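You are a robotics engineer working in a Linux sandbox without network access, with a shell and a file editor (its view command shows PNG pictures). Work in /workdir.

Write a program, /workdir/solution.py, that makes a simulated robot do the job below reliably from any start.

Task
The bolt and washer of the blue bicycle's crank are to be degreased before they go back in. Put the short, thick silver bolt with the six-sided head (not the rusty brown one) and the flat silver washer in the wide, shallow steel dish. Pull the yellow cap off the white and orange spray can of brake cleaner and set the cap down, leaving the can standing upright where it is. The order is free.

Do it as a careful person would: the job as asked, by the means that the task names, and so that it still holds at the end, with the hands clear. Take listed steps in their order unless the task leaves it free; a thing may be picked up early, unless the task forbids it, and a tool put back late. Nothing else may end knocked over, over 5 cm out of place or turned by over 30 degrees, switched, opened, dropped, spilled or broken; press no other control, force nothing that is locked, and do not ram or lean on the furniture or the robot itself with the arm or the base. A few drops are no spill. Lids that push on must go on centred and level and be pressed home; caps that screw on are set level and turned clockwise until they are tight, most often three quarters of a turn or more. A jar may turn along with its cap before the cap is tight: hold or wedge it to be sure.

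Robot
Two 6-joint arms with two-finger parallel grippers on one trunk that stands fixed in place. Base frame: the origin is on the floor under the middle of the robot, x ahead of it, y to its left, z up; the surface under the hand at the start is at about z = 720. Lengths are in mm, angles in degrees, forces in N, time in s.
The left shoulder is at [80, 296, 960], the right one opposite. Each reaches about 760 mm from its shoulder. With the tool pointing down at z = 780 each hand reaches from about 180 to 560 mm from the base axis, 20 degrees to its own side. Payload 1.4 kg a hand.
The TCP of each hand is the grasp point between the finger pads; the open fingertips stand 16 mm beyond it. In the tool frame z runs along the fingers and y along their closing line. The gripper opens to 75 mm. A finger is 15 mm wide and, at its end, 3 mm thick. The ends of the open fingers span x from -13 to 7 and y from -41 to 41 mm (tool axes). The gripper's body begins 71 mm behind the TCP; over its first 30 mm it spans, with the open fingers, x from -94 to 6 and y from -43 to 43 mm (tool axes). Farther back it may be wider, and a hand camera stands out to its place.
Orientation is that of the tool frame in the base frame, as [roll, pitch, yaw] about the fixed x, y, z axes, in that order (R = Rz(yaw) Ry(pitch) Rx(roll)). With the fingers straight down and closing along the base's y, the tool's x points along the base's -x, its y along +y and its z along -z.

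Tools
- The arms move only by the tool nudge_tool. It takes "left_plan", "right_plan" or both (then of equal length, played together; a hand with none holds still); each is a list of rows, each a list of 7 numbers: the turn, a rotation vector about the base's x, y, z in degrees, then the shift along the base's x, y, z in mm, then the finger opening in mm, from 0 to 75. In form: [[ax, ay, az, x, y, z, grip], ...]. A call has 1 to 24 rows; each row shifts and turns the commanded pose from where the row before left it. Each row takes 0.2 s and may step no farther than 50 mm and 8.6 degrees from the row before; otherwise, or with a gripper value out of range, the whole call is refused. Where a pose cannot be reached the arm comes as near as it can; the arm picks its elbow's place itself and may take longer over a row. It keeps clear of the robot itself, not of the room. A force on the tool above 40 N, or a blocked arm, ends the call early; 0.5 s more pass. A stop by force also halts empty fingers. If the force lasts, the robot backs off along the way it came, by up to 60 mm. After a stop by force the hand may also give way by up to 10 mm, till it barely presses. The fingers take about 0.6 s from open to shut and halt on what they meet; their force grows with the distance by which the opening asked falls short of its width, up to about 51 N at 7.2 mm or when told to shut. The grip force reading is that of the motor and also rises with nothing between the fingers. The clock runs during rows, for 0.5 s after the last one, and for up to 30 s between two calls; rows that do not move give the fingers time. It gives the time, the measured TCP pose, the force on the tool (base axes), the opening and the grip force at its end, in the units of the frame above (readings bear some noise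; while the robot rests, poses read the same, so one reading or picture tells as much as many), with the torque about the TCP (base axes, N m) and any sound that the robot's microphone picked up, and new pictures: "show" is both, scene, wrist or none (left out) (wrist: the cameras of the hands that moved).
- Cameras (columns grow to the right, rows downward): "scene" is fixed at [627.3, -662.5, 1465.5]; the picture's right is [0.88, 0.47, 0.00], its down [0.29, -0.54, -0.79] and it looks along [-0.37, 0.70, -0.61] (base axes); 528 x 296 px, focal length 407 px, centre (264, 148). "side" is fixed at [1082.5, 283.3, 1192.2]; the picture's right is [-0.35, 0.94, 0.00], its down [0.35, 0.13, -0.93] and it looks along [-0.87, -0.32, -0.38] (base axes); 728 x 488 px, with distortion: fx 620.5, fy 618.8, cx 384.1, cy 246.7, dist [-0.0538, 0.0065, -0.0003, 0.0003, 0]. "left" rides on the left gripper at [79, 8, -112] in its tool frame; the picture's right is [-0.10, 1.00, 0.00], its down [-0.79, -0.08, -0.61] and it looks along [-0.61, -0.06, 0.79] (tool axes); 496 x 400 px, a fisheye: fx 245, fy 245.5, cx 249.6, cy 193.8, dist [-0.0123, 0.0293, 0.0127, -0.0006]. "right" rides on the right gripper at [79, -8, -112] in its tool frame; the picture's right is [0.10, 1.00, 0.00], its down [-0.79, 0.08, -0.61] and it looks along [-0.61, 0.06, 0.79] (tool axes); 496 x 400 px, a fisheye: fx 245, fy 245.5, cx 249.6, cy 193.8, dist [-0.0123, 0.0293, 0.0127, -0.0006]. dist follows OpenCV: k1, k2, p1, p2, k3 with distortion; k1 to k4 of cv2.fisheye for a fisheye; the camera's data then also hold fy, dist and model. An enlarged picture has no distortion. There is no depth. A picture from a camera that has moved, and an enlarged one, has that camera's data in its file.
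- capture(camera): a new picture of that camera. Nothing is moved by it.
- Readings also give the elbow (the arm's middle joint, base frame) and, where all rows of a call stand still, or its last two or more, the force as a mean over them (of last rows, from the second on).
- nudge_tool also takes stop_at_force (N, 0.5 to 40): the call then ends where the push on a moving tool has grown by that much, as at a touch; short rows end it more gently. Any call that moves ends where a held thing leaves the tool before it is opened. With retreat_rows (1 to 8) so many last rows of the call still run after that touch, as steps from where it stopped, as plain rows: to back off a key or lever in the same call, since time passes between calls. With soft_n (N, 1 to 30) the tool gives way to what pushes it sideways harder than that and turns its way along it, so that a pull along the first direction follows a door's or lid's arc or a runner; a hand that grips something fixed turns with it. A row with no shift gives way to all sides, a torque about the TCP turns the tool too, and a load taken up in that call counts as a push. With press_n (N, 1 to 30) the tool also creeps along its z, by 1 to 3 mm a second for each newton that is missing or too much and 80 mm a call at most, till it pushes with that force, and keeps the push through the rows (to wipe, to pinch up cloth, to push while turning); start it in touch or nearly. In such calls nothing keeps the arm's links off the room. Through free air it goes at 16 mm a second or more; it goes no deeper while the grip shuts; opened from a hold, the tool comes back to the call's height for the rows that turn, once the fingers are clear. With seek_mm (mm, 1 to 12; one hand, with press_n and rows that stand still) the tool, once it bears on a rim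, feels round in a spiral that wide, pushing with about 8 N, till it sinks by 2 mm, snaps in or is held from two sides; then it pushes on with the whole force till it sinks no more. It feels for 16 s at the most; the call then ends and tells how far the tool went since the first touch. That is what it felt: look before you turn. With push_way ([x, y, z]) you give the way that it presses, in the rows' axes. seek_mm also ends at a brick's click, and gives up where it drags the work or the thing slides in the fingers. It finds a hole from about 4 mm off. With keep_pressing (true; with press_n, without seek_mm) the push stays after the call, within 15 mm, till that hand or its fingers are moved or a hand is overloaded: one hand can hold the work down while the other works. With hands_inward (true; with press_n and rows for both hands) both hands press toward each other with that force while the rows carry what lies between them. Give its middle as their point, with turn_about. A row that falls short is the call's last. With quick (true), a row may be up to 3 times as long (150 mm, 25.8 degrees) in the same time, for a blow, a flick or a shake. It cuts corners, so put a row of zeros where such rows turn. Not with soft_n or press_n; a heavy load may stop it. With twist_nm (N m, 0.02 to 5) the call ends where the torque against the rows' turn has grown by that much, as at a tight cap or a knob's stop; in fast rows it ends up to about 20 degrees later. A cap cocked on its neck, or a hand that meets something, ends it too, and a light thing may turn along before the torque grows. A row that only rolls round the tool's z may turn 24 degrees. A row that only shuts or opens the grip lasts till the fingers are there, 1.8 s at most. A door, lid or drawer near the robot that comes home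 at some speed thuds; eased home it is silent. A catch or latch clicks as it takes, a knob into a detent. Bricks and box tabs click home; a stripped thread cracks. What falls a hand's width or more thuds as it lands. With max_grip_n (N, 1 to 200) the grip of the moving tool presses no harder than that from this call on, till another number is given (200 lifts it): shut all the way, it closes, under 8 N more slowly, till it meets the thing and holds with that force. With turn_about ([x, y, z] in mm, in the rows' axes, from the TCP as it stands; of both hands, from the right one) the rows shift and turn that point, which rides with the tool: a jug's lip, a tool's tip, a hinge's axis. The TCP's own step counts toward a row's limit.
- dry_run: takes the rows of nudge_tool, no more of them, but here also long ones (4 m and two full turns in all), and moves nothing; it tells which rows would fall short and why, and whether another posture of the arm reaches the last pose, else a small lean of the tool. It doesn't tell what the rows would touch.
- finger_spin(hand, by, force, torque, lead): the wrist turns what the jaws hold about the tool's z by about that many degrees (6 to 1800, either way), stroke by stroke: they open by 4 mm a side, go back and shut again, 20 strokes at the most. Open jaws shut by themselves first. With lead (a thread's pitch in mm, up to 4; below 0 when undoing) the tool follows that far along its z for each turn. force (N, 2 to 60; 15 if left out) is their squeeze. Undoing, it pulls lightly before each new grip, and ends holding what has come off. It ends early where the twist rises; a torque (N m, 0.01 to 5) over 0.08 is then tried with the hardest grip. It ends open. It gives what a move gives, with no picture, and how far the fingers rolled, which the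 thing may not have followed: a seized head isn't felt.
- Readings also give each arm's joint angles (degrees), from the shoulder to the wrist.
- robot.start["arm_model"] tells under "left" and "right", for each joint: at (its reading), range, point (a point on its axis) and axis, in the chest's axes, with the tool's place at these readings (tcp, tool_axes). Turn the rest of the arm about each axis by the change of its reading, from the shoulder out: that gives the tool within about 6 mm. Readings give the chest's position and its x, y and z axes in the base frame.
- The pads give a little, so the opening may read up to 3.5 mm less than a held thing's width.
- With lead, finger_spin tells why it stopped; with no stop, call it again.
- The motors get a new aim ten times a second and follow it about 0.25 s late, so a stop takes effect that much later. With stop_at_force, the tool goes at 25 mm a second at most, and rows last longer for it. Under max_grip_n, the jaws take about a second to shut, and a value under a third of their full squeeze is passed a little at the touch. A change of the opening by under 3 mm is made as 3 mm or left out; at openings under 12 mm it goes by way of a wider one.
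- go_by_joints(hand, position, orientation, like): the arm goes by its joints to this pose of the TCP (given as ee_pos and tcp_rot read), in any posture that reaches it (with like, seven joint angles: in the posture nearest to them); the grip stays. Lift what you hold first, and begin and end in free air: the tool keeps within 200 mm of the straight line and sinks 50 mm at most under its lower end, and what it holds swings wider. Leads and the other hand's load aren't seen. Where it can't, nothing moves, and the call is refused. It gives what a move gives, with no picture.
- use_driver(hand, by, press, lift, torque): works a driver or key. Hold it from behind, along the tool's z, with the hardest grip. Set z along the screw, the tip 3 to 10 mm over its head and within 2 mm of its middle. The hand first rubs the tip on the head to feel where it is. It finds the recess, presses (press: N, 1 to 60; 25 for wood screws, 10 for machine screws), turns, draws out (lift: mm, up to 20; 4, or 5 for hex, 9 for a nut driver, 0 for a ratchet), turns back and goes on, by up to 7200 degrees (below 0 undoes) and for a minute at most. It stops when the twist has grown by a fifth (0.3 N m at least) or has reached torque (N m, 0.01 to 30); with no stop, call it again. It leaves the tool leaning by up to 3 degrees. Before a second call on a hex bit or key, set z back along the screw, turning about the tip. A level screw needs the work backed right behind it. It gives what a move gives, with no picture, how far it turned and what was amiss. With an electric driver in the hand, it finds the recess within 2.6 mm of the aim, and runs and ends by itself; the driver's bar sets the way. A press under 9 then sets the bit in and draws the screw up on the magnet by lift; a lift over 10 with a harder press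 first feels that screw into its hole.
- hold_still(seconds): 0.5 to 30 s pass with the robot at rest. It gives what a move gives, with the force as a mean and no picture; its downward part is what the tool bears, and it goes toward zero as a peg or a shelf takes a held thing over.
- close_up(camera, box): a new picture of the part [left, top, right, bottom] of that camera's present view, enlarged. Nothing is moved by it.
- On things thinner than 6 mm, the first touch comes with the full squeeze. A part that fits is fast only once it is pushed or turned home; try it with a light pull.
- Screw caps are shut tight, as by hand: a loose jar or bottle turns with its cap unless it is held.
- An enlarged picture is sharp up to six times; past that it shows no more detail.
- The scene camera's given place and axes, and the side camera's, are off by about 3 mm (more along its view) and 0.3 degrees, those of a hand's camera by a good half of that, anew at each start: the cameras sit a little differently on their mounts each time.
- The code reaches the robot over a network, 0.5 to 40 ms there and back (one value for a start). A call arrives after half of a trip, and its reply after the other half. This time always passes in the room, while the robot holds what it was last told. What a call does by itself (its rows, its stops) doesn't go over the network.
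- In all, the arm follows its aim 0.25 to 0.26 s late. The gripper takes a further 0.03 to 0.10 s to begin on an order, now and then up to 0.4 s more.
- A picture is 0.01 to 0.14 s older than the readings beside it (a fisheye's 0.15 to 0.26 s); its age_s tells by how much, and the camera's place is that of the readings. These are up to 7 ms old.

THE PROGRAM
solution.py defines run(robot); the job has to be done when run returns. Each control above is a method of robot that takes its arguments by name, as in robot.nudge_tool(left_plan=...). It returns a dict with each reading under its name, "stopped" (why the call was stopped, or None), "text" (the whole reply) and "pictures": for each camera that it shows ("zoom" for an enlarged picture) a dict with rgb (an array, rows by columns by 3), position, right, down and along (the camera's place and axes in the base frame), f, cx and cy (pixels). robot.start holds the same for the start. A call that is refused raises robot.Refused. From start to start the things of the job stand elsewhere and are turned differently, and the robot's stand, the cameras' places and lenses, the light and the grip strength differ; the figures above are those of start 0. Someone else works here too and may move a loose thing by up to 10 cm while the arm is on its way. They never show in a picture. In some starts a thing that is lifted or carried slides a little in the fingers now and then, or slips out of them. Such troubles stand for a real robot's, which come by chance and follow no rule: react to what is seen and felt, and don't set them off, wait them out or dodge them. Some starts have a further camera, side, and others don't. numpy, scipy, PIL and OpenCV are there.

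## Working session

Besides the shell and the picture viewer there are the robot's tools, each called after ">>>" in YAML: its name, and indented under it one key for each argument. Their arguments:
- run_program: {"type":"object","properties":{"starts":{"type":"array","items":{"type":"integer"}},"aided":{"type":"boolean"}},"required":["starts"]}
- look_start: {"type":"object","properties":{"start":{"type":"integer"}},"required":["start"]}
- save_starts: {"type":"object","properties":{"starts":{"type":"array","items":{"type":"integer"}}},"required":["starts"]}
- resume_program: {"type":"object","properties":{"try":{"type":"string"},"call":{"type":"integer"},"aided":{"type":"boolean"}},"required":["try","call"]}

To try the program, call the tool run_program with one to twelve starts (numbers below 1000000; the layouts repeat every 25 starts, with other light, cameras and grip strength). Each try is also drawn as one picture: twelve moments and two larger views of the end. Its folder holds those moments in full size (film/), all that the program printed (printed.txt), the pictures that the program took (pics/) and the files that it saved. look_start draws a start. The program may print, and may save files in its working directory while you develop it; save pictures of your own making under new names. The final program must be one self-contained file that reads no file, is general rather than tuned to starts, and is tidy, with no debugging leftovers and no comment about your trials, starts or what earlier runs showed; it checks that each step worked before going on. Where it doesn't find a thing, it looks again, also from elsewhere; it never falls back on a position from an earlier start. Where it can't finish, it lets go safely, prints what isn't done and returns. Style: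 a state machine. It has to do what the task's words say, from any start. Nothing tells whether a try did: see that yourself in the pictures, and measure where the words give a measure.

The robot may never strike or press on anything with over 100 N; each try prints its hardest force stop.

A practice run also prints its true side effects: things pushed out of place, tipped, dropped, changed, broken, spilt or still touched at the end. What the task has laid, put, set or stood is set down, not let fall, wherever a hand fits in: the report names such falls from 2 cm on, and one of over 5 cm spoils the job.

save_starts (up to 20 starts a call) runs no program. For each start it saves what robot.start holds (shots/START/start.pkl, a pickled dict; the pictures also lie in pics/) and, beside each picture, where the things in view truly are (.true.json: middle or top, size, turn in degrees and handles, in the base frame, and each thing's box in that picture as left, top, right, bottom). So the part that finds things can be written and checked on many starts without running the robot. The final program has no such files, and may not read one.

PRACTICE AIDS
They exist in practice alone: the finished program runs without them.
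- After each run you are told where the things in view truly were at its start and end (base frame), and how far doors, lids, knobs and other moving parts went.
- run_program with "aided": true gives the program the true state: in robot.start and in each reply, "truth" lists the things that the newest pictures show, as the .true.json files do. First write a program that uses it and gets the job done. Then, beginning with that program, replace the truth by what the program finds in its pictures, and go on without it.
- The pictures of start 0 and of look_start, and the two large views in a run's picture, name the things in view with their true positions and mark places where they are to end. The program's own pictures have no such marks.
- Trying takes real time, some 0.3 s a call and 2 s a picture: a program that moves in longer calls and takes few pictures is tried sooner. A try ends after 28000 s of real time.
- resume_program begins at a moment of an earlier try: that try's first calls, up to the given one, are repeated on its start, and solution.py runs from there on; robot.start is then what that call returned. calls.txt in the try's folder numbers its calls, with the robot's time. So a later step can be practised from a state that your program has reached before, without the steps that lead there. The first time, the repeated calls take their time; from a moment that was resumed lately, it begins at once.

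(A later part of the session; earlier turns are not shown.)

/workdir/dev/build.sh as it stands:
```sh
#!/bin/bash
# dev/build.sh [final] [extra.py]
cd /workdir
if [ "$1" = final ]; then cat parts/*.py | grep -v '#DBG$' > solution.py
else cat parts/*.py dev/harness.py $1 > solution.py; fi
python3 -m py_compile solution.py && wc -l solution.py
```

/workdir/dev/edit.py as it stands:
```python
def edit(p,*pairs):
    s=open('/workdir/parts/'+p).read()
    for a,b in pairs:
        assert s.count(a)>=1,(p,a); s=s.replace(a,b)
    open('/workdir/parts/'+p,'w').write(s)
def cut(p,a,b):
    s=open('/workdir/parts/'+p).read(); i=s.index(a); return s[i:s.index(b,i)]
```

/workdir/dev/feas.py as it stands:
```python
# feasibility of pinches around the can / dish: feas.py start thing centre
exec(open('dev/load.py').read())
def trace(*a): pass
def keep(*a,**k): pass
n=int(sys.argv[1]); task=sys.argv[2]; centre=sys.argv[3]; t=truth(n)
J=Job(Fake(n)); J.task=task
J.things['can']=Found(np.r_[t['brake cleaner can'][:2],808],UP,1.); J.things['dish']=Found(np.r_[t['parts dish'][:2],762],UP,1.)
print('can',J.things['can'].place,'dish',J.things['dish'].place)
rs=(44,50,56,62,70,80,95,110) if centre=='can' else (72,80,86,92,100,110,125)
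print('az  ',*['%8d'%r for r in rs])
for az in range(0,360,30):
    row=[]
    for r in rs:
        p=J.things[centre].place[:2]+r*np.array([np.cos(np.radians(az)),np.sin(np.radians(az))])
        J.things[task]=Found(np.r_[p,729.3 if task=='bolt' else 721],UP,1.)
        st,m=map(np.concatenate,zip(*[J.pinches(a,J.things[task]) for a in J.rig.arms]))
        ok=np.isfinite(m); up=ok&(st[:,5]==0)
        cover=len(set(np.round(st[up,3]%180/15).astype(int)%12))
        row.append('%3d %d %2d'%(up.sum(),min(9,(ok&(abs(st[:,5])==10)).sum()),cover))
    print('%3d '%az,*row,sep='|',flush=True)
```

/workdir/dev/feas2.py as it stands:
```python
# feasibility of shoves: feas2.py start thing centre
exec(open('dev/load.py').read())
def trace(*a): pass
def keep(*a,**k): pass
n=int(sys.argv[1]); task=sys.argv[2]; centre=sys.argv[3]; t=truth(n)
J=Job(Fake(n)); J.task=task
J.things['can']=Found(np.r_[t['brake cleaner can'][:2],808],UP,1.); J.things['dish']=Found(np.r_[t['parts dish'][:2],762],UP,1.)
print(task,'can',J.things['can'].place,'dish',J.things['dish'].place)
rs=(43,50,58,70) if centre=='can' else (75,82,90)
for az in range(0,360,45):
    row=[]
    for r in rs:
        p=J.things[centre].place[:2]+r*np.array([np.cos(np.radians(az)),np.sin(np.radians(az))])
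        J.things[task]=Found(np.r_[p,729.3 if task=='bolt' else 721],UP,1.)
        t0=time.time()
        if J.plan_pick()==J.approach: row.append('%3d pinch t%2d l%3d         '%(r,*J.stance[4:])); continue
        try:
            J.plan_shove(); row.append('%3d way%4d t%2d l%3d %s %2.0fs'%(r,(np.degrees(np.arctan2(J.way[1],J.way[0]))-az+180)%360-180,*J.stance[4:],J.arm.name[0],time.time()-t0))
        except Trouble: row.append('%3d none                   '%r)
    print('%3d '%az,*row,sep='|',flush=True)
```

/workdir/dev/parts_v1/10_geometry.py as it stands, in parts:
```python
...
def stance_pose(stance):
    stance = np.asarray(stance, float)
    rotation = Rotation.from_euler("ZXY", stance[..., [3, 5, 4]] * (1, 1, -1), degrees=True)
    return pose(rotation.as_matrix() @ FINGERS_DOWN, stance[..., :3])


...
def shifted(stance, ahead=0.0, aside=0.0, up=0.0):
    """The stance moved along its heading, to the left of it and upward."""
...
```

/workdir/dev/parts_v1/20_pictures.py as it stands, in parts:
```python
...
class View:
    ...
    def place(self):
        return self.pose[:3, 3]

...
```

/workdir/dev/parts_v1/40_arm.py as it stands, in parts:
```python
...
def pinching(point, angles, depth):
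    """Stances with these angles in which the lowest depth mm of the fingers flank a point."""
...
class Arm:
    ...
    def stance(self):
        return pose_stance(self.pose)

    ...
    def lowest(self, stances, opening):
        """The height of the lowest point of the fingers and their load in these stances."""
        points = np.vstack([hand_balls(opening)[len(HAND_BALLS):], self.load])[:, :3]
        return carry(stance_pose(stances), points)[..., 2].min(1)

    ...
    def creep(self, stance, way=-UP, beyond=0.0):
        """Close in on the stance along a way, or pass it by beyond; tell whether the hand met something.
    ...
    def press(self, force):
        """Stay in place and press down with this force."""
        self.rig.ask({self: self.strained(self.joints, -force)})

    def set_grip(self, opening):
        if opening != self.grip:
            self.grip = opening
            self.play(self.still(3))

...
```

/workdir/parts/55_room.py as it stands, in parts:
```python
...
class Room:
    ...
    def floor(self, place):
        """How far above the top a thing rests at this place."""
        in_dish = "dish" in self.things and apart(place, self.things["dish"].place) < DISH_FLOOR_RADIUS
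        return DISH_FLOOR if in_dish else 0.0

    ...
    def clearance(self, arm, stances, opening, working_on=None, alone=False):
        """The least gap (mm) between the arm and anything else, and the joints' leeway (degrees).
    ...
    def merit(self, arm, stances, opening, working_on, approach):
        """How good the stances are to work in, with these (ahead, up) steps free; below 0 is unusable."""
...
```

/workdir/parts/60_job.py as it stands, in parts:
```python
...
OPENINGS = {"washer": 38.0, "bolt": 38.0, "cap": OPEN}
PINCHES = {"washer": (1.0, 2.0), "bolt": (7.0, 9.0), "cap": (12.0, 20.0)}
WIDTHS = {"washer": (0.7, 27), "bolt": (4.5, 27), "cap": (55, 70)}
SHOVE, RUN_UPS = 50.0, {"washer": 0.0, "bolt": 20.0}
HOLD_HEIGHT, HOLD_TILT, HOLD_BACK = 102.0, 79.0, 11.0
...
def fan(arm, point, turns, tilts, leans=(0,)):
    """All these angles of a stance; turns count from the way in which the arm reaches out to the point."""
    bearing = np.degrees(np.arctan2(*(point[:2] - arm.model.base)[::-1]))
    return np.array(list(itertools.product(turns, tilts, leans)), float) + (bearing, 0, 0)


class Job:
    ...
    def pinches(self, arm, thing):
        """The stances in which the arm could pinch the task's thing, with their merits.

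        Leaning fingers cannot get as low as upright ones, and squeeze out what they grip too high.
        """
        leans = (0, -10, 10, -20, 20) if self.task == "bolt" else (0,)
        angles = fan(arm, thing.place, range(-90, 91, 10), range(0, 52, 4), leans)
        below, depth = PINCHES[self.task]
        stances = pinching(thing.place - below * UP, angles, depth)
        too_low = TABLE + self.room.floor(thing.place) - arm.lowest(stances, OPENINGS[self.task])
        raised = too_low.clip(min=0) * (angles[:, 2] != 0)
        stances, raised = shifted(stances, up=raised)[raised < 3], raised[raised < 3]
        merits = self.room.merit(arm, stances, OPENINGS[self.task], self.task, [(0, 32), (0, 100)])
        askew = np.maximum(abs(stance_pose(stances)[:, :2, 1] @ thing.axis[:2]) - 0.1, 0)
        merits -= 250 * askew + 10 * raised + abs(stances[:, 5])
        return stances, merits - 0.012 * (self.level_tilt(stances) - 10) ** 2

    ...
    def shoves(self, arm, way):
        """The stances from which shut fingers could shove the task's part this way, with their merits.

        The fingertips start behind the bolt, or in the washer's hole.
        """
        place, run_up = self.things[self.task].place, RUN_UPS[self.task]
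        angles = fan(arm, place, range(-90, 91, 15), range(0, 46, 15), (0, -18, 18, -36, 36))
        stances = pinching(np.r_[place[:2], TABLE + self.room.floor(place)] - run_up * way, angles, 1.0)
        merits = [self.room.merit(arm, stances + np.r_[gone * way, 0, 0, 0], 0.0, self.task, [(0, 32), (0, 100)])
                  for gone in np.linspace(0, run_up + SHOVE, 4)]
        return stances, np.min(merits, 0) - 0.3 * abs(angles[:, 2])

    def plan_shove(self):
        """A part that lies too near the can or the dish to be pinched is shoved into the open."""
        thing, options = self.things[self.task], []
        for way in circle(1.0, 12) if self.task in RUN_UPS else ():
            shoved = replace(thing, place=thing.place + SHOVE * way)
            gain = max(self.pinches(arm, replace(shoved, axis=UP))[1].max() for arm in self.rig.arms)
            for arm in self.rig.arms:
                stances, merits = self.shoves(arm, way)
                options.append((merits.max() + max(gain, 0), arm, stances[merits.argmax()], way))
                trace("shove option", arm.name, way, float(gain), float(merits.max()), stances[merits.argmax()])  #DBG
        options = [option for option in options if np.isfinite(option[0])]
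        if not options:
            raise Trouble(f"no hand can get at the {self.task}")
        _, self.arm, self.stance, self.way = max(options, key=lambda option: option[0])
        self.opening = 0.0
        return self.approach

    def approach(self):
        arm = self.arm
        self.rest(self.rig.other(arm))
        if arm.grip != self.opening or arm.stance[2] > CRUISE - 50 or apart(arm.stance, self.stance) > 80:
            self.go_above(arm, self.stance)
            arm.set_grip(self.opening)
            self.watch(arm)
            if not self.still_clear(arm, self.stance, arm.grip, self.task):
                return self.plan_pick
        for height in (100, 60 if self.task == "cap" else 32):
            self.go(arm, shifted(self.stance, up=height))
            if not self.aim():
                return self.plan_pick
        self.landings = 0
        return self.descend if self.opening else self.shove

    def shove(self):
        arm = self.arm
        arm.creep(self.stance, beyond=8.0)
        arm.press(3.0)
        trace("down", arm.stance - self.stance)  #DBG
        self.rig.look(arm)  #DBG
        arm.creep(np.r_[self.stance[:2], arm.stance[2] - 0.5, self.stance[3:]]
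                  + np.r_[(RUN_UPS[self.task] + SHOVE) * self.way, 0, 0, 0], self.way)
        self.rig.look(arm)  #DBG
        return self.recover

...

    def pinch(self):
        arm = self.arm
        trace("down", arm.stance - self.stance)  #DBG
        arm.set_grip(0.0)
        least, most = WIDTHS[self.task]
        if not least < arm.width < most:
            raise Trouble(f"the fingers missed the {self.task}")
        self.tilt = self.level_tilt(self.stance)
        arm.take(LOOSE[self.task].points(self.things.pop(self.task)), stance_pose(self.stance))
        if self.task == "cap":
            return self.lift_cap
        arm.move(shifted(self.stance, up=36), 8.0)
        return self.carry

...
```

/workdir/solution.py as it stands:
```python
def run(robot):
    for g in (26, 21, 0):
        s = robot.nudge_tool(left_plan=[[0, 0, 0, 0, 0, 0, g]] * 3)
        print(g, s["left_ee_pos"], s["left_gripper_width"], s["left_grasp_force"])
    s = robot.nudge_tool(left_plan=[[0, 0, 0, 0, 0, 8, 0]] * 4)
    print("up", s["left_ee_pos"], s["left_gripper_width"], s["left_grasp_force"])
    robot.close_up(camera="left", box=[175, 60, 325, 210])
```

```bash
cd /workdir && cat > /tmp/ed.py <<'EOF'
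exec(open('dev/edit.py').read())
edit('60_job.py',
('PINCHES = {"washer": (1.0, 2.0), "bolt": (7.0, 9.0), "cap": (12.0, 20.0)}',
 'PINCHES = {"washer": (1.0, 2.0, 1.5), "bolt": (7.0, 9.0, 8.0), "cap": (12.0, 20.0, 0.0)}'),
('''        Leaning fingers cannot get as low as upright ones, and squeeze out what they grip too high.
''','''        Leaning fingers cannot get as low as upright ones, and squeeze out what they grip too high.
        Where room is tight, the fingers may stay a little short of the thing's middle.
'''),
('''        below, depth = PINCHES[self.task]
        stances = pinching(thing.place - below * UP, angles, depth)
        too_low = TABLE + self.room.floor(thing.place) - arm.lowest(stances, OPENINGS[self.task])
        raised = too_low.clip(min=0) * (angles[:, 2] != 0)
        stances, raised = shifted(stances, up=raised)[raised < 3], raised[raised < 3]
        merits = self.room.merit(arm, stances, OPENINGS[self.task], self.task, [(0, 32), (0, 100)])
        askew = np.maximum(abs(stance_pose(stances)[:, :2, 1] @ thing.axis[:2]) - 0.1, 0)
        merits -= 250 * askew + 10 * raised + abs(stances[:, 5])
''','''        (below, depth, slack), opening = PINCHES[self.task], OPENINGS[self.task]
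        stances = pinching(thing.place - below * UP, angles, depth)
        too_low = TABLE + self.room.floor(thing.place) - arm.lowest(stances, opening)
        raised = too_low.clip(min=0) * (angles[:, 2] != 0)
        stances, raised = shifted(stances, up=raised)[raised < 3], raised[raised < 3]
        short = np.clip(5.5 - self.room.clearance(arm, stances, opening, self.task, alone=True)[0], 0, slack)
        stances = shifted(stances, ahead=-short)
        merits = self.room.merit(arm, stances, opening, self.task, [(0, 32), (0, 100)])
        askew = np.maximum(abs(stance_pose(stances)[:, :2, 1] @ thing.axis[:2]) - 0.1, 0)
        merits -= 250 * askew + 10 * raised + 6 * short + abs(stances[:, 5])
'''),
('''        place, run_up = self.things[self.task].place, RUN_UPS[self.task]
        angles = fan(arm, place, range(-90, 91, 15), range(0, 46, 15), (0, -18, 18, -36, 36))
        stances = pinching(np.r_[place[:2], TABLE + self.room.floor(place)] - run_up * way, angles, 1.0)
''','''        place, (run_up, height) = self.things[self.task].place, SHOVES[self.task]
        angles = fan(arm, place, range(-90, 91, 15), range(0, 46, 15), (0, -18, 18, -36, 36))
        stances = pinching(np.r_[place[:2], TABLE + self.room.floor(place) + height] - run_up * way, angles, 1.0)
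'''),
('SHOVE, RUN_UPS = 50.0, {"washer": 0.0, "bolt": 20.0}','SHOVE, SHOVES = 50.0, {"washer": (0.0, 0.0), "bolt": (22.0, 5.0)}'),
('if self.task in RUN_UPS else','if self.task in SHOVES else'),
('''        arm = self.arm
        arm.creep(self.stance, beyond=8.0)
        arm.press(3.0)
''','''        arm, (run_up, height) = self.arm, SHOVES[self.task]
        if arm.creep(self.stance, beyond=0.0 if height else 8.0):
            arm.press(3.0)
'''),
('''        arm.creep(np.r_[self.stance[:2], arm.stance[2] - 0.5, self.stance[3:]]
                  + np.r_[(RUN_UPS[self.task] + SHOVE) * self.way, 0, 0, 0], self.way)
''','''        self.stance[2] = arm.stance[2] - 0.5
        arm.creep(self.stance + np.r_[(run_up + SHOVE) * self.way, 0, 0, 0], self.way)
'''),
('''    def pinch(self):
        arm = self.arm
        trace("down", arm.stance - self.stance)  #DBG
        arm.set_grip(0.0)
''','''    def pinch(self):
        """Shut the fingers by stages: if they meet a small thing at speed, they shoot it away."""
        arm = self.arm
        trace("down", arm.stance - self.stance)  #DBG
        for opening in SHUTTING:
            arm.set_grip(opening)
'''),
('WIDTHS = {','SHUTTING = (26.0, 21.0, 17.0, 0.0)\nWIDTHS = {'),
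)
EOF
python3 /tmp/ed.py && dev/build.sh && (time python3 dev/feas.py 13 bolt can) 2>&1 | tail -20; python3 dev/feas2.py 13 bolt can
```

```text
1938 solution.py
can [592. -17. 808.] dish [430. 242. 762.]
az         44       50       56       62       70       80       95      110
  0 |  0 0  0|  0 0  0|  0 0  0|  0 0  0|  0 0  0|  0 0  0|  0 0  0|  0 0  0
 30 |  0 0  0|  0 0  0|  0 0  0|  0 0  0|  0 0  0|  0 0  0|  0 0  0|  0 2  0
 60 |  0 0  0|  0 0  0|  0 0  0|  0 1  0|  0 8  0|  0 9  0| 20 9  4| 23 9  5
 90 |  0 0  0|  1 4  1|  3 9  2|  6 9  3|  7 9  3| 10 9  3| 38 9  7| 52 9  8
120 |  0 0  0|  4 7  3|  6 9  4|  7 9  4| 14 9  5| 23 9  7| 80 9 10|129 9 11
150 |  0 0  0|  5 9  3| 16 9  5| 23 9  6| 34 9  5| 47 9  5|128 9 11|190 9 12
180 |  0 0  0|  7 9  3| 19 9  5| 33 9  7| 48 9  7| 71 9  7|152 9 12|251 9 12
210 |  0 0  0|  5 9  3| 13 9  5| 21 9  6| 35 9  7| 52 9  7|128 9 12|199 9 12
240 |  0 0  0|  4 9  3| 10 9  5| 16 9  5| 25 9  6| 35 9  6| 96 9 11|148 9 12
270 |  0 0  0|  2 4  2|  4 9  3|  8 9  3| 11 9  3| 14 9  3| 50 9  7| 70 9  7
300 |  0 0  0|  0 0  0|  0 0  0|  0 1  0|  0 9  0|  1 9  1| 23 9  5| 26 9  6
330 |  0 0  0|  0 0  0|  0 0  0|  0 0  0|  0 0  0|  0 1  0|  1 1  1|  3 7  3

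real	0m28.439s
user	0m27.448s
sys	0m0.594s
bolt can [592. -17. 808.] dish [430. 242. 762.]
  0 | 43 none                   | 50 none                   | 58 none                   | 70 none                   
 45 | 43 none                   | 50 way 105 t45 l-36 l  5s| 58 way 105 t45 l-36 l  5s| 70 pinch t48 l-10         
 90 | 43 way  90 t45 l-36 l  7s| 50 pinch t48 l  0         | 58 pinch t48 l  0         | 70 pinch t44 l  0         
135 | 43 way  75 t45 l-36 r  8s| 50 pinch t48 l  0         | 58 pinch t48 l  0         | 70 pinch t44 l  0         
180 | 43 way  90 t45 l-36 r  9s| 50 pinch t48 l  0         | 58 pinch t48 l  0         | 70 pinch t44 l  0         
225 | 43 way -75 t45 l 36 r  8s| 50 pinch t48 l  0         | 58 pinch t48 l  0         | 70 pinch t44 l  0         
270 | 43 way -90 t45 l 36 r  4s| 50 pinch t48 l  0         | 58 pinch t48 l  0         | 70 pinch t44 l  0         
315 | 43 none                   | 50 way-105 t 0 l 36 r  4s| 58 way -75 t 0 l 36 r  4s| 70 pinch t48 l 10         
```

```bash
cd /workdir && (echo 'CENTRE="can"'; cat dev/e13.py) > /tmp/x.py; dev/build.sh /tmp/x.py; ls runs | tail -8
```

```text
1979 solution.py
051_start14
051_start2
051_start3
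051_start6
051_start8
051_start9
052_start2
053_start8
```

>>> run_program:
  starts: [13,2,5,9,17,21]

```text
start 13: the program ran to its end; ended at 697 s after 665 calls; force stops 0; side effects: none; picture: runs/054_start13/film.png
truly, at the start (base frame, mm): crank bolt middle [483.0, -62.0, 732.0], turned 60.0 degrees; parts dish middle [430.0, 242.0, 741.0], turned -174.0 degrees; 22 mm washer middle [437.0, 67.0, 721.0], turned 108.0 degrees; brake cleaner can middle [592.0, -17.0, 801.0], turned 79.0 degrees; lid middle [592.0, -17.0, 873.0], turned 79.0 degrees; open tin middle [330.0, -490.0, 757.0], turned -90.0 degrees
truly, at the end (base frame, mm): crank bolt middle [460.0, 241.0, 745.0], turned 65.0 degrees; parts dish middle [430.0, 242.0, 741.0], turned -174.0 degrees; 22 mm washer middle [413.0, 241.0, 735.0], turned 112.0 degrees; brake cleaner can middle [592.0, -17.0, 801.0], turned 79.0 degrees; open tin middle [330.0, -490.0, 757.0], turned -90.0 degrees; pedal middle [413.0, -641.0, 730.0], turned -10.0 degrees; pedal platform middle [410.0, -654.0, 730.0], turned to 0.0 degrees (shut 0.0, open 360.0); 13 mm spanner middle [641.0, -290.0, 723.0], turned -177.0 degrees
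truly, parts that move: pedal platform turns from 0 (shut) to 360 (open) degrees: 0 at the start, 0 to 0 on the way, 0 at the end; pliers handle turns from 0 (shut) to 28 (open) degrees: 0 at the start, 0 to 0 on the way, 0 at the end; pliers handle turns from 0 (shut) to 28 (open) degrees: 0 at the start, 0 to 0 on the way, 0 at the end; pliers handle turns from 0 (shut) to 28 (open) degrees: 0 at the start, 0 to 0 on the way, 0 at the end
approach: the bolt is not where it was
INJECTED bolt near can r 52 inward True
inward bolt <[542.6 -17.4 729.3][-0.9  -0.29 -0.31] fit 0.53> r 52 [1.   0.03] [-78.  15.  36.]
pinch bolt <[543.9 -18.3 729.5][-0.98 -0.21  0.  ] fit 0.78> r 51 [17. 48.  0.]
pinch: a move was stopped: stopped in row 3 (left hand): the held thing left the tool; the commanded pose is now the measured one
pinch bolt <[543.2 -19.1 729.5][-0.98 -0.21  0.  ] fit 0.75> r 52 [ 7. 48.  0.]
pinch: a move was stopped: stopped in row 3 (left hand): the held thing left the tool; the commanded pose is now the measured one
pinch bolt <[541.4 -19.5 729.5][-0.98 -0.1   0.19] fit 0.75> r 53 [ 7. 48.  0.]
peak MB 543 calls 665, robot time 697, real 2136, cpu 548

start 2: the program ran to its end; ended at 793 s after 825 calls; force stops 0; side effects: none; picture: runs/054_start2/film.png
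truly, at the start (base frame, mm): crank bolt middle [359.0, -163.0, 732.0], turned -7.0 degrees; parts dish middle [378.0, 261.0, 741.0], turned -8.0 degrees; 22 mm washer middle [415.0, 37.0, 721.0], turned 6.0 degrees; brake cleaner can middle [416.0, -100.0, 801.0], turned 93.0 degrees; lid middle [416.0, -100.0, 873.0], turned 93.0 degrees; screwdriver middle [658.0, 160.0, 728.0], turned -152.0 degrees; pliers handle middle [627.0, -214.0, 725.0], turned to 0.0 degrees (shut 0.0, open 28.0); pliers handle middle [618.0, -270.0, 726.0], turned to 0.0 degrees (shut 0.0, open 28.0); black pliers middle [625.0, -225.0, 725.0], turned 10.0 degrees; 13 mm spanner middle [591.0, -340.0, 723.0], turned -177.0 degrees; red pliers middle [623.0, -292.0, 726.0], turned 2.0 degrees
truly, at the end (base frame, mm): crank bolt middle [388.0, 269.0, 742.0], turned 113.0 degrees; parts dish middle [378.0, 261.0, 741.0], turned -8.0 degrees; 22 mm washer middle [357.0, 261.0, 735.0], turned -69.0 degrees; brake cleaner can middle [416.0, -100.0, 801.0], turned 93.0 degrees; open tin middle [280.0, -540.0, 757.0], turned -90.0 degrees; lid middle [416.0, -100.0, 873.0], turned 93.0 degrees; pedal middle [363.0, -691.0, 730.0], turned -10.0 degrees; pedal platform middle [360.0, -704.0, 730.0], turned to 0.0 degrees (shut 0.0, open 360.0); 13 mm spanner middle [591.0, -340.0, 723.0], turned -177.0 degrees; red pliers middle [623.0, -292.0, 726.0], turned 2.0 degrees; grease brush middle [338.0, 748.0, 726.0], turned -6.0 degrees; pliers handle middle [618.0, -270.0, 726.0], turned to 0.0 degrees (shut 0.0, open 28.0)
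truly, parts that move: pliers handle turns from 0 (shut) to 28 (open) degrees: 0 at the start, 0 to 0 on the way, 0 at the end; pliers handle turns from 0 (shut) to 28 (open) degrees: 0 at the start, 0 to 0 on the way, 0 at the end; pedal platform turns from 0 (shut) to 360 (open) degrees: 0 at the start, 0 to 0 on the way, 0 at the end; pliers handle turns from 0 (shut) to 28 (open) degrees: 0 at the start, 0 to 0 on the way, 0 at the end; sliding jaw slides from 0 (shut) to 30 (open) mm: 24 at the start, 24 to 24 on the way, 24 at the end
INJECTED washer near can r 53 inward True
inward washer <[403.  -45.7 721. ] fit 0.97> r 54 [ 0.2  -0.98] [ 36.  30. -36.]
shove washer <[404.8 -44.4 721. ] fit 0.97> r 56 [0. 1.] [  0.   0. -36.]
pinch washer <[402.6  -0.6 721. ] fit 0.97> r 99 [39.  0.  0.]
INJECTED bolt near can r 62 inward True
inward bolt <[360.  -68.9 735.5] fit 0.53> r 61 [ 0.88 -0.48] [ 52.   0. -36.]
shove bolt <[378.3 -71.9 729.1][ 0.91 -0.19  0.37] fit 0.48> r 47 [0.5  0.87] [-109.   30.   36.]
pinch bolt <[411.1 -20.4 729.1][ 0.92 -0.1   0.37] fit 0.65> r 79 [-12.  20. -10.]
peak MB 583 calls 825, robot time 793, real 2239, cpu 433

start 5: the program ran to its end; ended at 216 s after 240 calls; force stops 0; side effects: none; picture: runs/054_start5/film.png
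truly, at the start (base frame, mm): crank bolt middle [458.0, -184.0, 732.0], turned -148.0 degrees; parts dish middle [482.0, 191.0, 741.0], turned -72.0 degrees; 22 mm washer middle [579.0, 36.0, 721.0], turned 146.0 degrees; brake cleaner can middle [674.0, -36.0, 801.0], turned -158.0 degrees; open tin middle [380.0, -590.0, 757.0], turned -90.0 degrees; pedal middle [463.0, -741.0, 730.0], turned -10.0 degrees; pedal platform middle [460.0, -754.0, 730.0], turned to 0.0 degrees (shut 0.0, open 360.0)
truly, at the end (base frame, mm): crank bolt middle [463.0, -191.0, 732.0], turned -149.0 degrees; parts dish middle [482.0, 191.0, 741.0], turned -72.0 degrees; 22 mm washer middle [586.0, 32.0, 721.0], turned 162.0 degrees; brake cleaner can middle [674.0, -36.0, 801.0], turned -158.0 degrees; open tin middle [380.0, -590.0, 757.0], turned -90.0 degrees; grease brush middle [438.0, 698.0, 726.0], turned -6.0 degrees
truly, parts that move: pedal platform turns from 0 (shut) to 360 (open) degrees: 0 at the start, 0 to 0 on the way, 0 at the end; pliers handle turns from 0 (shut) to 28 (open) degrees: 0 at the start, 0 to 0 on the way, 0 at the end; pliers handle turns from 0 (shut) to 28 (open) degrees: 0 at the start, 0 to 0 on the way, 0 at the end; pliers handle turns from 0 (shut) to 28 (open) degrees: 0 at the start, 0 to 0 on the way, 0 at the end
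   stances = np.vstack([pinching(spot, angles, 4.0) for spot in spots])
    return _nx.concatenate(arrs, 0, dtype=dtype, casting=casting)
           ~~~~~~~~~~~~~~~^^^^^^^^^^^^^^^^^^^^^^^^^^^^^^^^^^^^^^^
ValueError: need at least one array to concatenate

carry: need at least one array to concatenate
 line 1302, in run
    state = (state if step < MOST_STEPS else self.finish)()
  File "solution.py", line 1690, in carry
    goal, before = self.destination(), dict(self.things)
                   ~~~~~~~~~~~~~~~~^^
  File "solution.py", line 1946, in destination
    st,m=self.settings(arm,spots,[t for t in (0,12,24,36,44,48,51) if abs(t-self.tilt)<36])
         ~~~~~~~~~~~~~^^^^^^^^^^^^^^^^^^^^^^^^^^^^^^^^^^^^^^^^^^^^^^^^^^^^^^^^^^^^^^^^^^^^^
  File "solution.py", line 1648, in settings
    stances = np.vstack([pinching(spot, angles, 4.0) for spot in spots])
    return _nx.concatenate(arrs, 0, dtype=dtype, casting=casting)
           ~~~~~~~~~~~~~~~^^^^^^^^^^^^^^^^^^^^^^^^^^^^^^^^^^^^^^^
ValueError: need at least one array to concatenate

carry: need at least one array to concatenate
 line 1302, in run
    state = (state if step < MOST_STEPS else self.finish)()
  File "solution.py", line 1690, in carry
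    goal, before = self.destination(), dict(self.things)
                   ~~~~~~~~~~~~~~~~^^
  File "solution.py", line 1946, in destination
    st,m=self.settings(arm,spots,[t for t in (0,12,24,36,44,48,51) if abs(t-self.tilt)<36])
         ~~~~~~~~~~~~~^^^^^^^^^^^^^^^^^^^^^^^^^^^^^^^^^^^^^^^^^^^^^^^^^^^^^^^^^^^^^^^^^^^^^
  File "solution.py", line 1648, in settings
    stances = np.vstack([pinching(spot, angles, 4.0) for spot in spots])
    return _nx.concatenate(arrs, 0, dtype=dtype, casting=casting)
           ~~~~~~~~~~~~~~~^^^^^^^^^^^^^^^^^^^^^^^^^^^^^^^^^^^^^^^
ValueError: need at least one array to concatenate

carry: need at least one array to concatenate
Not done: the washer is not set down in the dish
Not done: the bolt is not set down in the dish
peak MB 321 calls 240, robot time 216, real 683, cpu 134

start 9: the program ran to its end; ended at 756 s after 785 calls; force stops 0; side effects: none; picture: runs/054_start9/film.png
truly, at the start (base frame, mm): crank bolt middle [362.0, -147.0, 732.0], turned -168.0 degrees; parts dish middle [405.0, 339.0, 741.0], turned -62.0 degrees; 22 mm washer middle [241.0, 158.0, 721.0], turned -88.0 degrees; brake cleaner can middle [419.0, -14.0, 801.0], turned -137.0 degrees; lid middle [419.0, -14.0, 873.0], turned -137.0 degrees; screwdriver middle [658.0, 211.0, 728.0], turned -152.0 degrees
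truly, at the end (base frame, mm): crank bolt middle [432.0, 342.0, 742.0], turned -30.0 degrees; parts dish middle [405.0, 339.0, 741.0], turned -62.0 degrees; 22 mm washer middle [384.0, 338.0, 735.0], turned 7.0 degrees; brake cleaner can middle [418.0, -18.0, 801.0], turned -137.0 degrees; open tin middle [280.0, -490.0, 757.0], turned -90.0 degrees; pedal middle [363.0, -641.0, 730.0], turned -10.0 degrees; pedal platform middle [360.0, -654.0, 730.0], turned to 0.0 degrees (shut 0.0, open 360.0); 13 mm spanner middle [591.0, -290.0, 723.0], turned -177.0 degrees; lid middle [418.0, -18.0, 873.0], turned -137.0 degrees; red pliers middle [623.0, -242.0, 726.0], turned 2.0 degrees
truly, parts that move: pliers handle turns from 0 (shut) to 28 (open) degrees: 0 at the start, 0 to 0 on the way, 0 at the end; pedal platform turns from 0 (shut) to 360 (open) degrees: 0 at the start, 0 to 0 on the way, 0 at the end; pliers handle turns from 0 (shut) to 28 (open) degrees: 0 at the start, 0 to 0 on the way, 0 at the end; pliers handle turns from 0 (shut) to 28 (open) degrees: 0 at the start, 0 to 0 on the way, 0 at the end; twist shifter turns from 0 (shut) to 100 (open) degrees: 0 at the start, 0 to 0 on the way, 0 at the end
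INJECTED washer near can r 69 inward True
inward washer <[352.6 -29.5 721. ] fit 0.93> r 69 [0.96 0.29] [-48.  30.  36.]
shove washer <[371.2 -24.8 721. ] fit 0.96> r 49 [-0.87 -0.5 ] [-76.   0.  36.]
pinch washer <[338.4 -43.6 721. ] fit 0.97> r 86 [-111.    0.    0.]
INJECTED bolt near can r 73 inward True
inward bolt <[434.4  59.7 729.1][0.1  0.92 0.37] fit 0.70> r 74 [-0.23 -0.97] [-18.   0. -36.]
pinch bolt <[418.5  32.3 729.1][0.   0.93 0.37] fit 0.85> r 47 [-86.  48.   0.]
pinch: a move was stopped: stopped in row 3 (left hand): the held thing left the tool; the commanded pose is now the measured one
pinch bolt <[420.3  33.6 729.1][0.1  0.92 0.37] fit 0.84> r 48 [-96.  48.   0.]
peak MB 568 calls 785, robot time 756, real 2046, cpu 394

start 17: the program ran to its end; ended at 619 s after 671 calls; force stops 0; side effects: none; picture: runs/054_start17/film.png
truly, at the start (base frame, mm): crank bolt middle [373.0, -102.0, 732.0], turned -35.0 degrees; parts dish middle [398.0, 294.0, 741.0], turned -174.0 degrees; 22 mm washer middle [298.0, 190.0, 721.0], turned -32.0 degrees; brake cleaner can middle [531.0, 94.0, 801.0], turned -172.0 degrees; open tin middle [280.0, -540.0, 757.0], turned -90.0 degrees; lid middle [531.0, 94.0, 873.0], turned -172.0 degrees; pedal middle [363.0, -691.0, 730.0], turned -10.0 degrees; 13 mm spanner middle [591.0, -340.0, 723.0], turned -177.0 degrees; pedal platform middle [360.0, -704.0, 730.0], turned to 0.0 degrees (shut 0.0, open 360.0); red pliers middle [623.0, -292.0, 726.0], turned 2.0 degrees; pliers handle middle [618.0, -270.0, 726.0], turned to 0.0 degrees (shut 0.0, open 28.0); screwdriver middle [658.0, 160.0, 728.0], turned -152.0 degrees
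truly, at the end (base frame, mm): crank bolt middle [424.0, 296.0, 742.0], turned 105.0 degrees; parts dish middle [398.0, 294.0, 741.0], turned -174.0 degrees; 22 mm washer middle [381.0, 295.0, 735.0], turned -27.0 degrees; brake cleaner can middle [531.0, 94.0, 801.0], turned -172.0 degrees; open tin middle [280.0, -540.0, 757.0], turned -90.0 degrees; pedal middle [363.0, -691.0, 730.0], turned -10.0 degrees; lid middle [531.0, 94.0, 873.0], turned -172.0 degrees; 13 mm spanner middle [591.0, -340.0, 723.0], turned -177.0 degrees; pedal platform middle [360.0, -704.0, 730.0], turned to 0.0 degrees (shut 0.0, open 360.0); red pliers middle [623.0, -292.0, 726.0], turned 2.0 degrees; grease brush middle [338.0, 748.0, 726.0], turned -6.0 degrees; pliers handle middle [618.0, -270.0, 726.0], turned to 0.0 degrees (shut 0.0, open 28.0)
truly, parts that move: pedal platform turns from 0 (shut) to 360 (open) degrees: 0 at the start, 0 to 0 on the way, 0 at the end; pliers handle turns from 0 (shut) to 28 (open) degrees: 0 at the start, 0 to 0 on the way, 0 at the end; pliers handle turns from 0 (shut) to 28 (open) degrees: 0 at the start, 0 to 0 on the way, 0 at the end; pliers handle turns from 0 (shut) to 28 (open) degrees: 0 at the start, 0 to 0 on the way, 0 at the end; twist shifter turns from 0 (shut) to 100 (open) degrees: 0 at the start, 0 to 0 on the way, 0 at the end
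INJECTED washer near can r 75 inward True
inward washer <[508.9 165.8 721. ] fit 0.96> r 75 [ 0.3  -0.95] [ 13.   0. -36.]
shove washer <[515.2 139.6 721. ] fit 0.97> r 49 [-0.5   0.87] [-19.  15. -36.]
pinch washer <[489.6 180.8 721. ] fit 0.94> r 94 [65.  4.  0.]
INJECTED bolt near can r 70 inward True
inward bolt <[521.4 163.2 729.1][-0.19  0.91  0.37] fit 0.54> r 68 [ 0.12 -0.99] [ 74.   0. -18.]
pinch bolt <[535.3 147.8 729.1][-0.46  0.8   0.37] fit 0.74> r 55 [-77.  48.   0.]
peak MB 508 calls 671, robot time 620, real 1798, cpu 325

start 21: the program ran to its end; ended at 689 s after 667 calls; force stops 0; side effects: none; picture: runs/054_start21/film.png
truly, at the start (base frame, mm): crank bolt middle [385.0, -118.0, 732.0], turned 75.0 degrees; parts dish middle [383.0, 126.0, 741.0], turned 74.0 degrees; 22 mm washer middle [352.0, -5.0, 721.0], turned -14.0 degrees; brake cleaner can middle [488.0, -57.0, 801.0], turned 122.0 degrees; lid middle [488.0, -57.0, 873.0], turned 122.0 degrees; pliers handle middle [627.0, -264.0, 725.0], turned to 0.0 degrees (shut 0.0, open 28.0); black pliers middle [625.0, -275.0, 725.0], turned 10.0 degrees; pliers handle middle [618.0, -320.0, 726.0], turned to 0.0 degrees (shut 0.0, open 28.0)
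truly, at the end (base frame, mm): crank bolt middle [445.0, 74.0, 746.0], turned 167.0 degrees; parts dish middle [434.0, 57.0, 741.0], turned 71.0 degrees; 22 mm washer middle [417.0, 55.0, 735.0], turned 132.0 degrees; brake cleaner can middle [488.0, -57.0, 801.0], turned 122.0 degrees; open tin middle [280.0, -590.0, 757.0], turned -90.0 degrees; 13 mm spanner middle [591.0, -390.0, 723.0], turned -177.0 degrees; grease brush middle [338.0, 698.0, 726.0], turned -6.0 degrees; lid middle [488.0, -57.0, 873.0], turned 122.0 degrees; red pliers middle [622.0, -342.0, 726.0], turned 2.0 degrees; pedal middle [363.0, -741.0, 730.0], turned -10.0 degrees; pliers handle middle [618.0, -320.0, 726.0], turned to 0.0 degrees (shut 0.0, open 28.0); pedal platform middle [360.0, -754.0, 730.0], turned to 0.0 degrees (shut 0.0, open 360.0); black pliers middle [625.0, -275.0, 725.0], turned 10.0 degrees; pliers handle middle [627.0, -264.0, 725.0], turned to 0.0 degrees (shut 0.0, open 28.0)
truly, parts that move: pliers handle turns from 0 (shut) to 28 (open) degrees: 0 at the start, 0 to 0 on the way, 0 at the end; pliers handle turns from 0 (shut) to 28 (open) degrees: 0 at the start, 0 to 0 on the way, 0 at the end; pliers handle turns from 0 (shut) to 28 (open) degrees: 0 at the start, 0 to 0 on the way, 0 at the end; pedal platform turns from 0 (shut) to 360 (open) degrees: 0 at the start, 0 to 0 on the way, 0 at the end
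INJECTED bolt near can r 63 inward True
inward bolt <[423.2 -57.5 729.1][-0.93  0.    0.37] fit 0.50> r 63 [ 1.   -0.04] [-89.  15.  36.]
plan_shove: no hand can get at the bolt
plan_shove: no hand can get at the bolt
shove bolt <[437.9 -52.  729.1][-0.85 -0.38  0.37] fit 0.39> r 50 [-0.5  -0.87] [-88.   0.  36.]
pinch bolt <[ 417.7 -107.7  728.5][ 0.  0. -1.] fit 0.59> r 85 [38. 40.  0.]
peak MB 542 calls 667, robot time 689, real 2079, cpu 562
```

```bash
cd /workdir && for r in 13 9; do grep -n -A9 "STATE pinch" runs/054_start$r/trace.txt | cut -c1-210 | tail -44; echo; done; grep -n -B12 -A3 "no hand can" runs/054_start21/trace.txt | cut -c1-200 | head -60
```

```text
--
304:[260 246] STATE pinch
305-[260 246] down [-2.62  0.79  0.65 -0.02 -0.08 -0.34]
306-[261 247]    nudge left 3 [504.9  17.8 748.6] F [-2.7  2.5  1.2] w 26.00 g 0.00 
307-[262 248]    nudge left 3 [505.2  18.  748.6] F [-3.8  2.5  1.2] w 21.00 g 0.00 
308-[263 250]    nudge left 3 [505.7  17.4 748.8] F [-4.3  3.4  1.7] w 18.10 g 11.40 
309-[264 251]    nudge left 3 [506.6  16.9 749.4] F [-1.6  1.6  1.5] w 17.40 g 54.90 
310-[265 253]    nudge left 6 [502.7  19.7 772.1] F [-0.3  1.3 -2.2] w 17.40 g 55.60 
311-[265 253] STATE carry
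312-[266 253] locate left True [506.65  31.98 764.18] [-0.62 -0.41 -1.46] [ 0.07  0.06 -0.04]
313-[267 253] track can <[594.6 -15.6 808. ] fit 0.70> 1.72
--
526:[423 439] STATE pinch
527-[423 439] down [ 0.07 -0.11  0.09 -0.16 -0.06  0.14]
528-[424 440]    nudge left 3 [523.5 -34.3 746.7] F [-3.8  4.1  1.8] w 26.00 g 0.10 
529-[425 442]    nudge left 3 [523.8 -34.1 746.5] F [-4.5  3.4  1.2] w 21.00 g 0.00 
530-[426 444]    nudge left 3 [523.9 -34.6 746.9] F [ 0.  -1.4  0.1] w 17.00 g 55.20 stopped in row 3 (left hand): the held thing left the tool; the commanded pose is now the measured one stopped in row 3 (left
531-[426 444] TROUBLE a move was stopped: stopped in row 3 (left hand): the held thing left the tool; the commanded pose is now the measured one
532-[426 444] STATE recover
533-[427 445]    nudge left 4 [523.8 -34.6 746.9] F [ 0.6 -1.8  0.8] w 17.00 g 55.40 
534-[428 446]    nudge right 2 [ 290.7 -404.3  983.8] F [ 0.6 -0.3 -0.6] w 75.00 g 0.10 
535-[429 447]    nudge left 2 [523.8 -34.6 746.9] F [ 0.  -1.  -0.2] w 17.00 g 54.80 
--
641:[524 540] STATE pinch
642-[524 540] down [ 0.09  0.7   0.67  0.12  0.3  -0.03]
643-[525 542]    nudge left 3 [524.2 -32.4 748.9] F [-0.5  1.3  1.5] w 26.00 g 0.10 
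644-[526 543]    nudge left 3 [524.2 -32.3 748.8] F [-1.7  0.8  1. ] w 21.00 g 0.10 
645-[527 544]    nudge left 3 [523.5 -32.8 748.5] F [ 0.3 -0.6  3.1] w 16.80 g 55.30 stopped in row 3 (left hand): the held thing left the tool; the commanded pose is now the measured one stopped in row 3 (left
646-[527 544] TROUBLE a move was stopped: stopped in row 3 (left hand): the held thing left the tool; the commanded pose is now the measured one
647-[527 544] STATE recover
648-[528 545]    nudge left 4 [524.  -32.8 749. ] F [ 0.6 -0.4  0.1] w 16.80 g 55.20 
649-[529 546]    nudge right 2 [ 291.2 -401.7  981.8] F [ 0.2 -0.6  0.9] w 75.00 g 0.00 
650-[530 547]    nudge left 2 [524.1 -32.6 749. ] F [-0.1  0.8 -0.3] w 16.80 g 54.70 
--
760:[627 644] STATE pinch
761-[627 644] down [-2.18  2.23  0.15 -0.06  0.2   0.22]
762-[628 646]    nudge left 3 [522.6 -31.5 749.8] F [-2.5  3.6  1.6] w 25.80 g 0.10 
763-[629 647]    nudge left 3 [522.5 -31.6 749.8] F [-2.2  3.3  1.6] w 20.80 g 0.00 
764-[630 648]    nudge left 3 [522.5 -31.7 749.8] F [-2.6  4.5  0.9] w 17.80 g 5.40 
765-[631 649]    nudge left 3 [522.5 -31.8 749.8] F [-3.5  3.   1.3] w 16.80 g 50.90 
766-[632 651]    nudge left 7 [519.2 -28.5 773.7] F [-0.1  1.2 -3.3] w 16.80 g 50.40 
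767-[632 651] STATE carry
768-[633 651] locate left True [526.35 -15.8  762.12] [ 0.17  1.05 -1.79] [0.07 0.08 0.17]
769-[634 651] track can <[594.6 -15.6 808. ] fit 0.66> 1.03

--
509:[411 337] STATE pinch
510-[411 337] down [ 0.77  0.11 -1.38 -0.02 -0.18  0.16]
511-[412 339]    nudge left 3 [343.4 -37.1 737.2] F [-3.2  1.7  1.6] w 25.90 g 0.20 
512-[413 340]    nudge left 3 [343.1 -37.2 737.4] F [-2.2  3.5  1. ] w 21.10 g 0.00 
513-[414 341]    nudge left 3 [342.9 -37.4 737.3] F [-1.7  2.3  2.3] w 18.50 g 16.60 
514-[415 343]    nudge left 3 [342.9 -37.4 737.3] F [-2.6  2.   2.3] w 18.10 g 54.70 
515-[416 345]    nudge left 7 [341.1 -34.5 768.6] F [ 1.5 -1.8 -1.3] w 18.10 g 54.50 
516-[416 345] STATE carry
517-[417 345] locate left True [337.02 -41.93 764.42] [ 0.15  0.13 -1.15] [ 0.19 -0.29  0.06]
518-[418 345] track can <[417.7 -11.1 808. ] fit 0.80> 1.63
--
635:[483 408] STATE pinch
636-[483 408] down [ 0.1  -0.57  0.41 -0.19  0.16 -0.04]
637-[484 409]    nudge left 3 [ 361.8 -136.6  746.1] F [-1.4  1.3  1.7] w 25.90 g 0.10 
638-[485 410]    nudge left 3 [ 362.5 -137.6  746.5] F [-0.9  1.   1.9] w 21.10 g 0.00 
639-[486 412]    nudge left 3 [ 362.7 -137.4  746.1] F [-3.4  4.6  1.3] w 18.10 g 7.50 
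640-[487 413]    nudge left 3 [ 362.7 -137.4  746.1] F [-2.7  4.6  1.7] w 17.40 g 55.30 
641-[488 415]    nudge left 7 [ 358.6 -130.7  772. ] F [ 1.7 -1.1 -1.6] w 17.40 g 54.60 
642-[488 415] STATE carry
643-[489 415] locate left True [ 355.07 -135.96  771.21] [-1.27 -0.54 -0.79] [ 0.07 -0.03 -0.03]
644-[490 415] track can <[416.7 -10.1 808. ] fit 0.69> 1.22
--
865:[646 601] STATE pinch
866-[646 601] down [ 1.33 -0.35  0.03 -0.4   0.46 -0.15]
867-[647 602]    nudge left 3 [421.8  44.4 733.1] F [-2.4  0.9  2.3] w 25.90 g 0.10 
868-[648 604]    nudge left 3 [421.8  44.4 733. ] F [-3.1  0.9  1.7] w 21.10 g 0.00 
869-[649 605]    nudge left 3 [422.1  44.5 733.2] F [ 0.1 -1.  -0.3] w 17.00 g 55.30 stopped in row 3 (left hand): the held thing left the tool; the commanded pose is now the measured one stopped in row 3 (left
870-[649 605] TROUBLE a move was stopped: stopped in row 3 (left hand): the held thing left the tool; the commanded pose is now the measured one
871-[649 605] STATE recover
872-[650 607]    nudge left 4 [422.   44.5 733.1] F [-0.3 -0.4  1.3] w 17.00 g 54.90 
873-[651 608]    nudge right 2 [ 288.8 -407.   986.8] F [-0.1  0.3 -0.5] w 75.10 g 0.00 
874-[652 608]    nudge left 2 [422.   44.5 733.1] F [-0.6 -0.9 -0.2] w 17.00 g 55.00 
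--
976:[746 700] STATE pinch
977-[746 700] down [-1.49  0.22 -0.46  0.08  0.07 -0.35]
978-[747 701]    nudge left 3 [421.6  43.8 735.2] F [-5.1  1.8  2.9] w 25.90 g 0.10 
979-[748 702]    nudge left 3 [421.7  44.  734.9] F [-2.   2.4  1.1] w 21.10 g 0.10 
980-[749 704]    nudge left 3 [423.3  43.8 735.1] F [-2.1  1.   1.7] w 17.80 g 7.00 
981-[750 705]    nudge left 3 [423.6  44.  735.1] F [-0.8  1.2  1.7] w 17.00 g 54.90 
982-[751 707]    nudge left 6 [420.7  46.6 764.5] F [ 2.  -0.9 -3.9] w 17.00 g 54.70 
983-[751 707] STATE carry
984-[752 707] locate left True [419.15  43.96 766.33] [-0.74 -1.54 -0.48] [ 0.02  0.01 -0.22]
985-[753 707] track can <[416.7 -15.1 808. ] fit 0.72> 0.96

505-[360 341] shove option left [-1.  0.  0.] 156.80 -inf [ 460.81  -51.68  741.   -132.81    0.      0.  ]
506-[360 341] shove option right [-1.  0.  0.] 156.80 -inf [461.61 -51.75 741.   -56.74   0.     0.  ]
507-[360 341] shove option left [-0.87 -0.5   0.  ] 152.47 -inf [ 457.86  -40.68  741.   -132.81    0.      0.  ]
508-[360 341] shove option right [-0.87 -0.5   0.  ] 152.47 -inf [458.66 -40.75 741.   -56.74   0.     0.  ]
509-[360 341] shove option left [-0.5  -0.87  0.  ] 142.51 -inf [ 449.81  -32.63  741.   -132.81    0.      0.  ]
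510-[360 341] shove option right [-0.5  -0.87  0.  ] 142.51 -inf [450.61 -32.69 741.   -56.74   0.     0.  ]
511-[360 341] shove option left [-0. -1.  0.] 119.82 -inf [ 438.81  -29.68  741.   -132.81    0.      0.  ]
512-[360 341] shove option right [-0. -1.  0.] 119.82 -inf [439.61 -29.75 741.   -56.74   0.     0.  ]
513-[360 341] shove option left [ 0.5  -0.87  0.  ] -inf -inf [ 427.81  -32.63  741.   -132.81    0.      0.  ]
514-[360 341] shove option right [ 0.5  -0.87  0.  ] -inf -inf [428.61 -32.69 741.   -56.74   0.     0.  ]
515-[360 341] shove option left [ 0.87 -0.5   0.  ] -inf -inf [ 419.75  -40.68  741.   -132.81    0.      0.  ]
516-[360 341] shove option right [ 0.87 -0.5   0.  ] -inf -inf [420.56 -40.75 741.   -56.74   0.     0.  ]
517:[360 341] TROUBLE no hand can get at the bolt
518-[360 341] STATE recover
519-[361 374]    nudge left 4 [303.3 297.1 962.7] F [ 0.4 -1.2 -1.2] w 0.00 g 35.60 
520-[362 374]    nudge right 2 [ 305.4 -300.   968.1] F [ 0.1  0.2 -0.4] w 38.00 g 0.10 
--
582-[422 404] shove option left [-1.  0.  0.] 149.66 -inf [ 460.96  -51.38  741.   -132.77    0.      0.  ]
583-[422 404] shove option right [-1.  0.  0.] 149.66 -inf [461.76 -51.45 741.   -56.72   0.     0.  ]
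584-[422 404] shove option left [-0.87 -0.5   0.  ] 152.48 -inf [ 458.01  -40.38  741.   -132.77    0.      0.  ]
585-[422 404] shove option right [-0.87 -0.5   0.  ] 152.48 -inf [458.81 -40.45 741.   -56.72   0.     0.  ]
586-[422 404] shove option left [-0.5  -0.87  0.  ] 141.98 -inf [ 449.96  -32.33  741.   -132.77    0.      0.  ]
587-[422 404] shove option right [-0.5  -0.87  0.  ] 141.98 -inf [450.76 -32.39 741.   -56.72   0.     0.  ]
588-[422 404] shove option left [-0. -1.  0.] 119.36 -inf [ 438.96  -29.38  741.   -132.77    0.      0.  ]
589-[422 404] shove option right [-0. -1.  0.] 119.36 -inf [439.76 -29.45 741.   -56.72   0.     0.  ]
590-[422 404] shove option left [ 0.5  -0.87  0.  ] -inf -inf [ 427.96  -32.33  741.   -132.77    0.      0.  ]
591-[422 404] shove option right [ 0.5  -0.87  0.  ] -inf -inf [428.76 -32.39 741.   -56.72   0.     0.  ]
592-[422 404] shove option left [ 0.87 -0.5   0.  ] -inf -inf [ 419.9   -40.38  741.   -132.77    0.      0.  ]
593-[422 404] shove option right [ 0.87 -0.5   0.  ] -inf -inf [420.71 -40.45 741.   -56.72   0.     0.  ]
594:[422 404] TROUBLE no hand can get at the bolt
595-[422 404] STATE recover
596-[423 437]    nudge left 4 [306.2 295.4 962. ] F [1.5 0.1 0.8] w 38.00 g 0.00 
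597-[424 438]    nudge right 2 [ 305.6 -297.9  968.1] F [ 0.2  0.2 -0.5] w 38.00 g 0.00 
```

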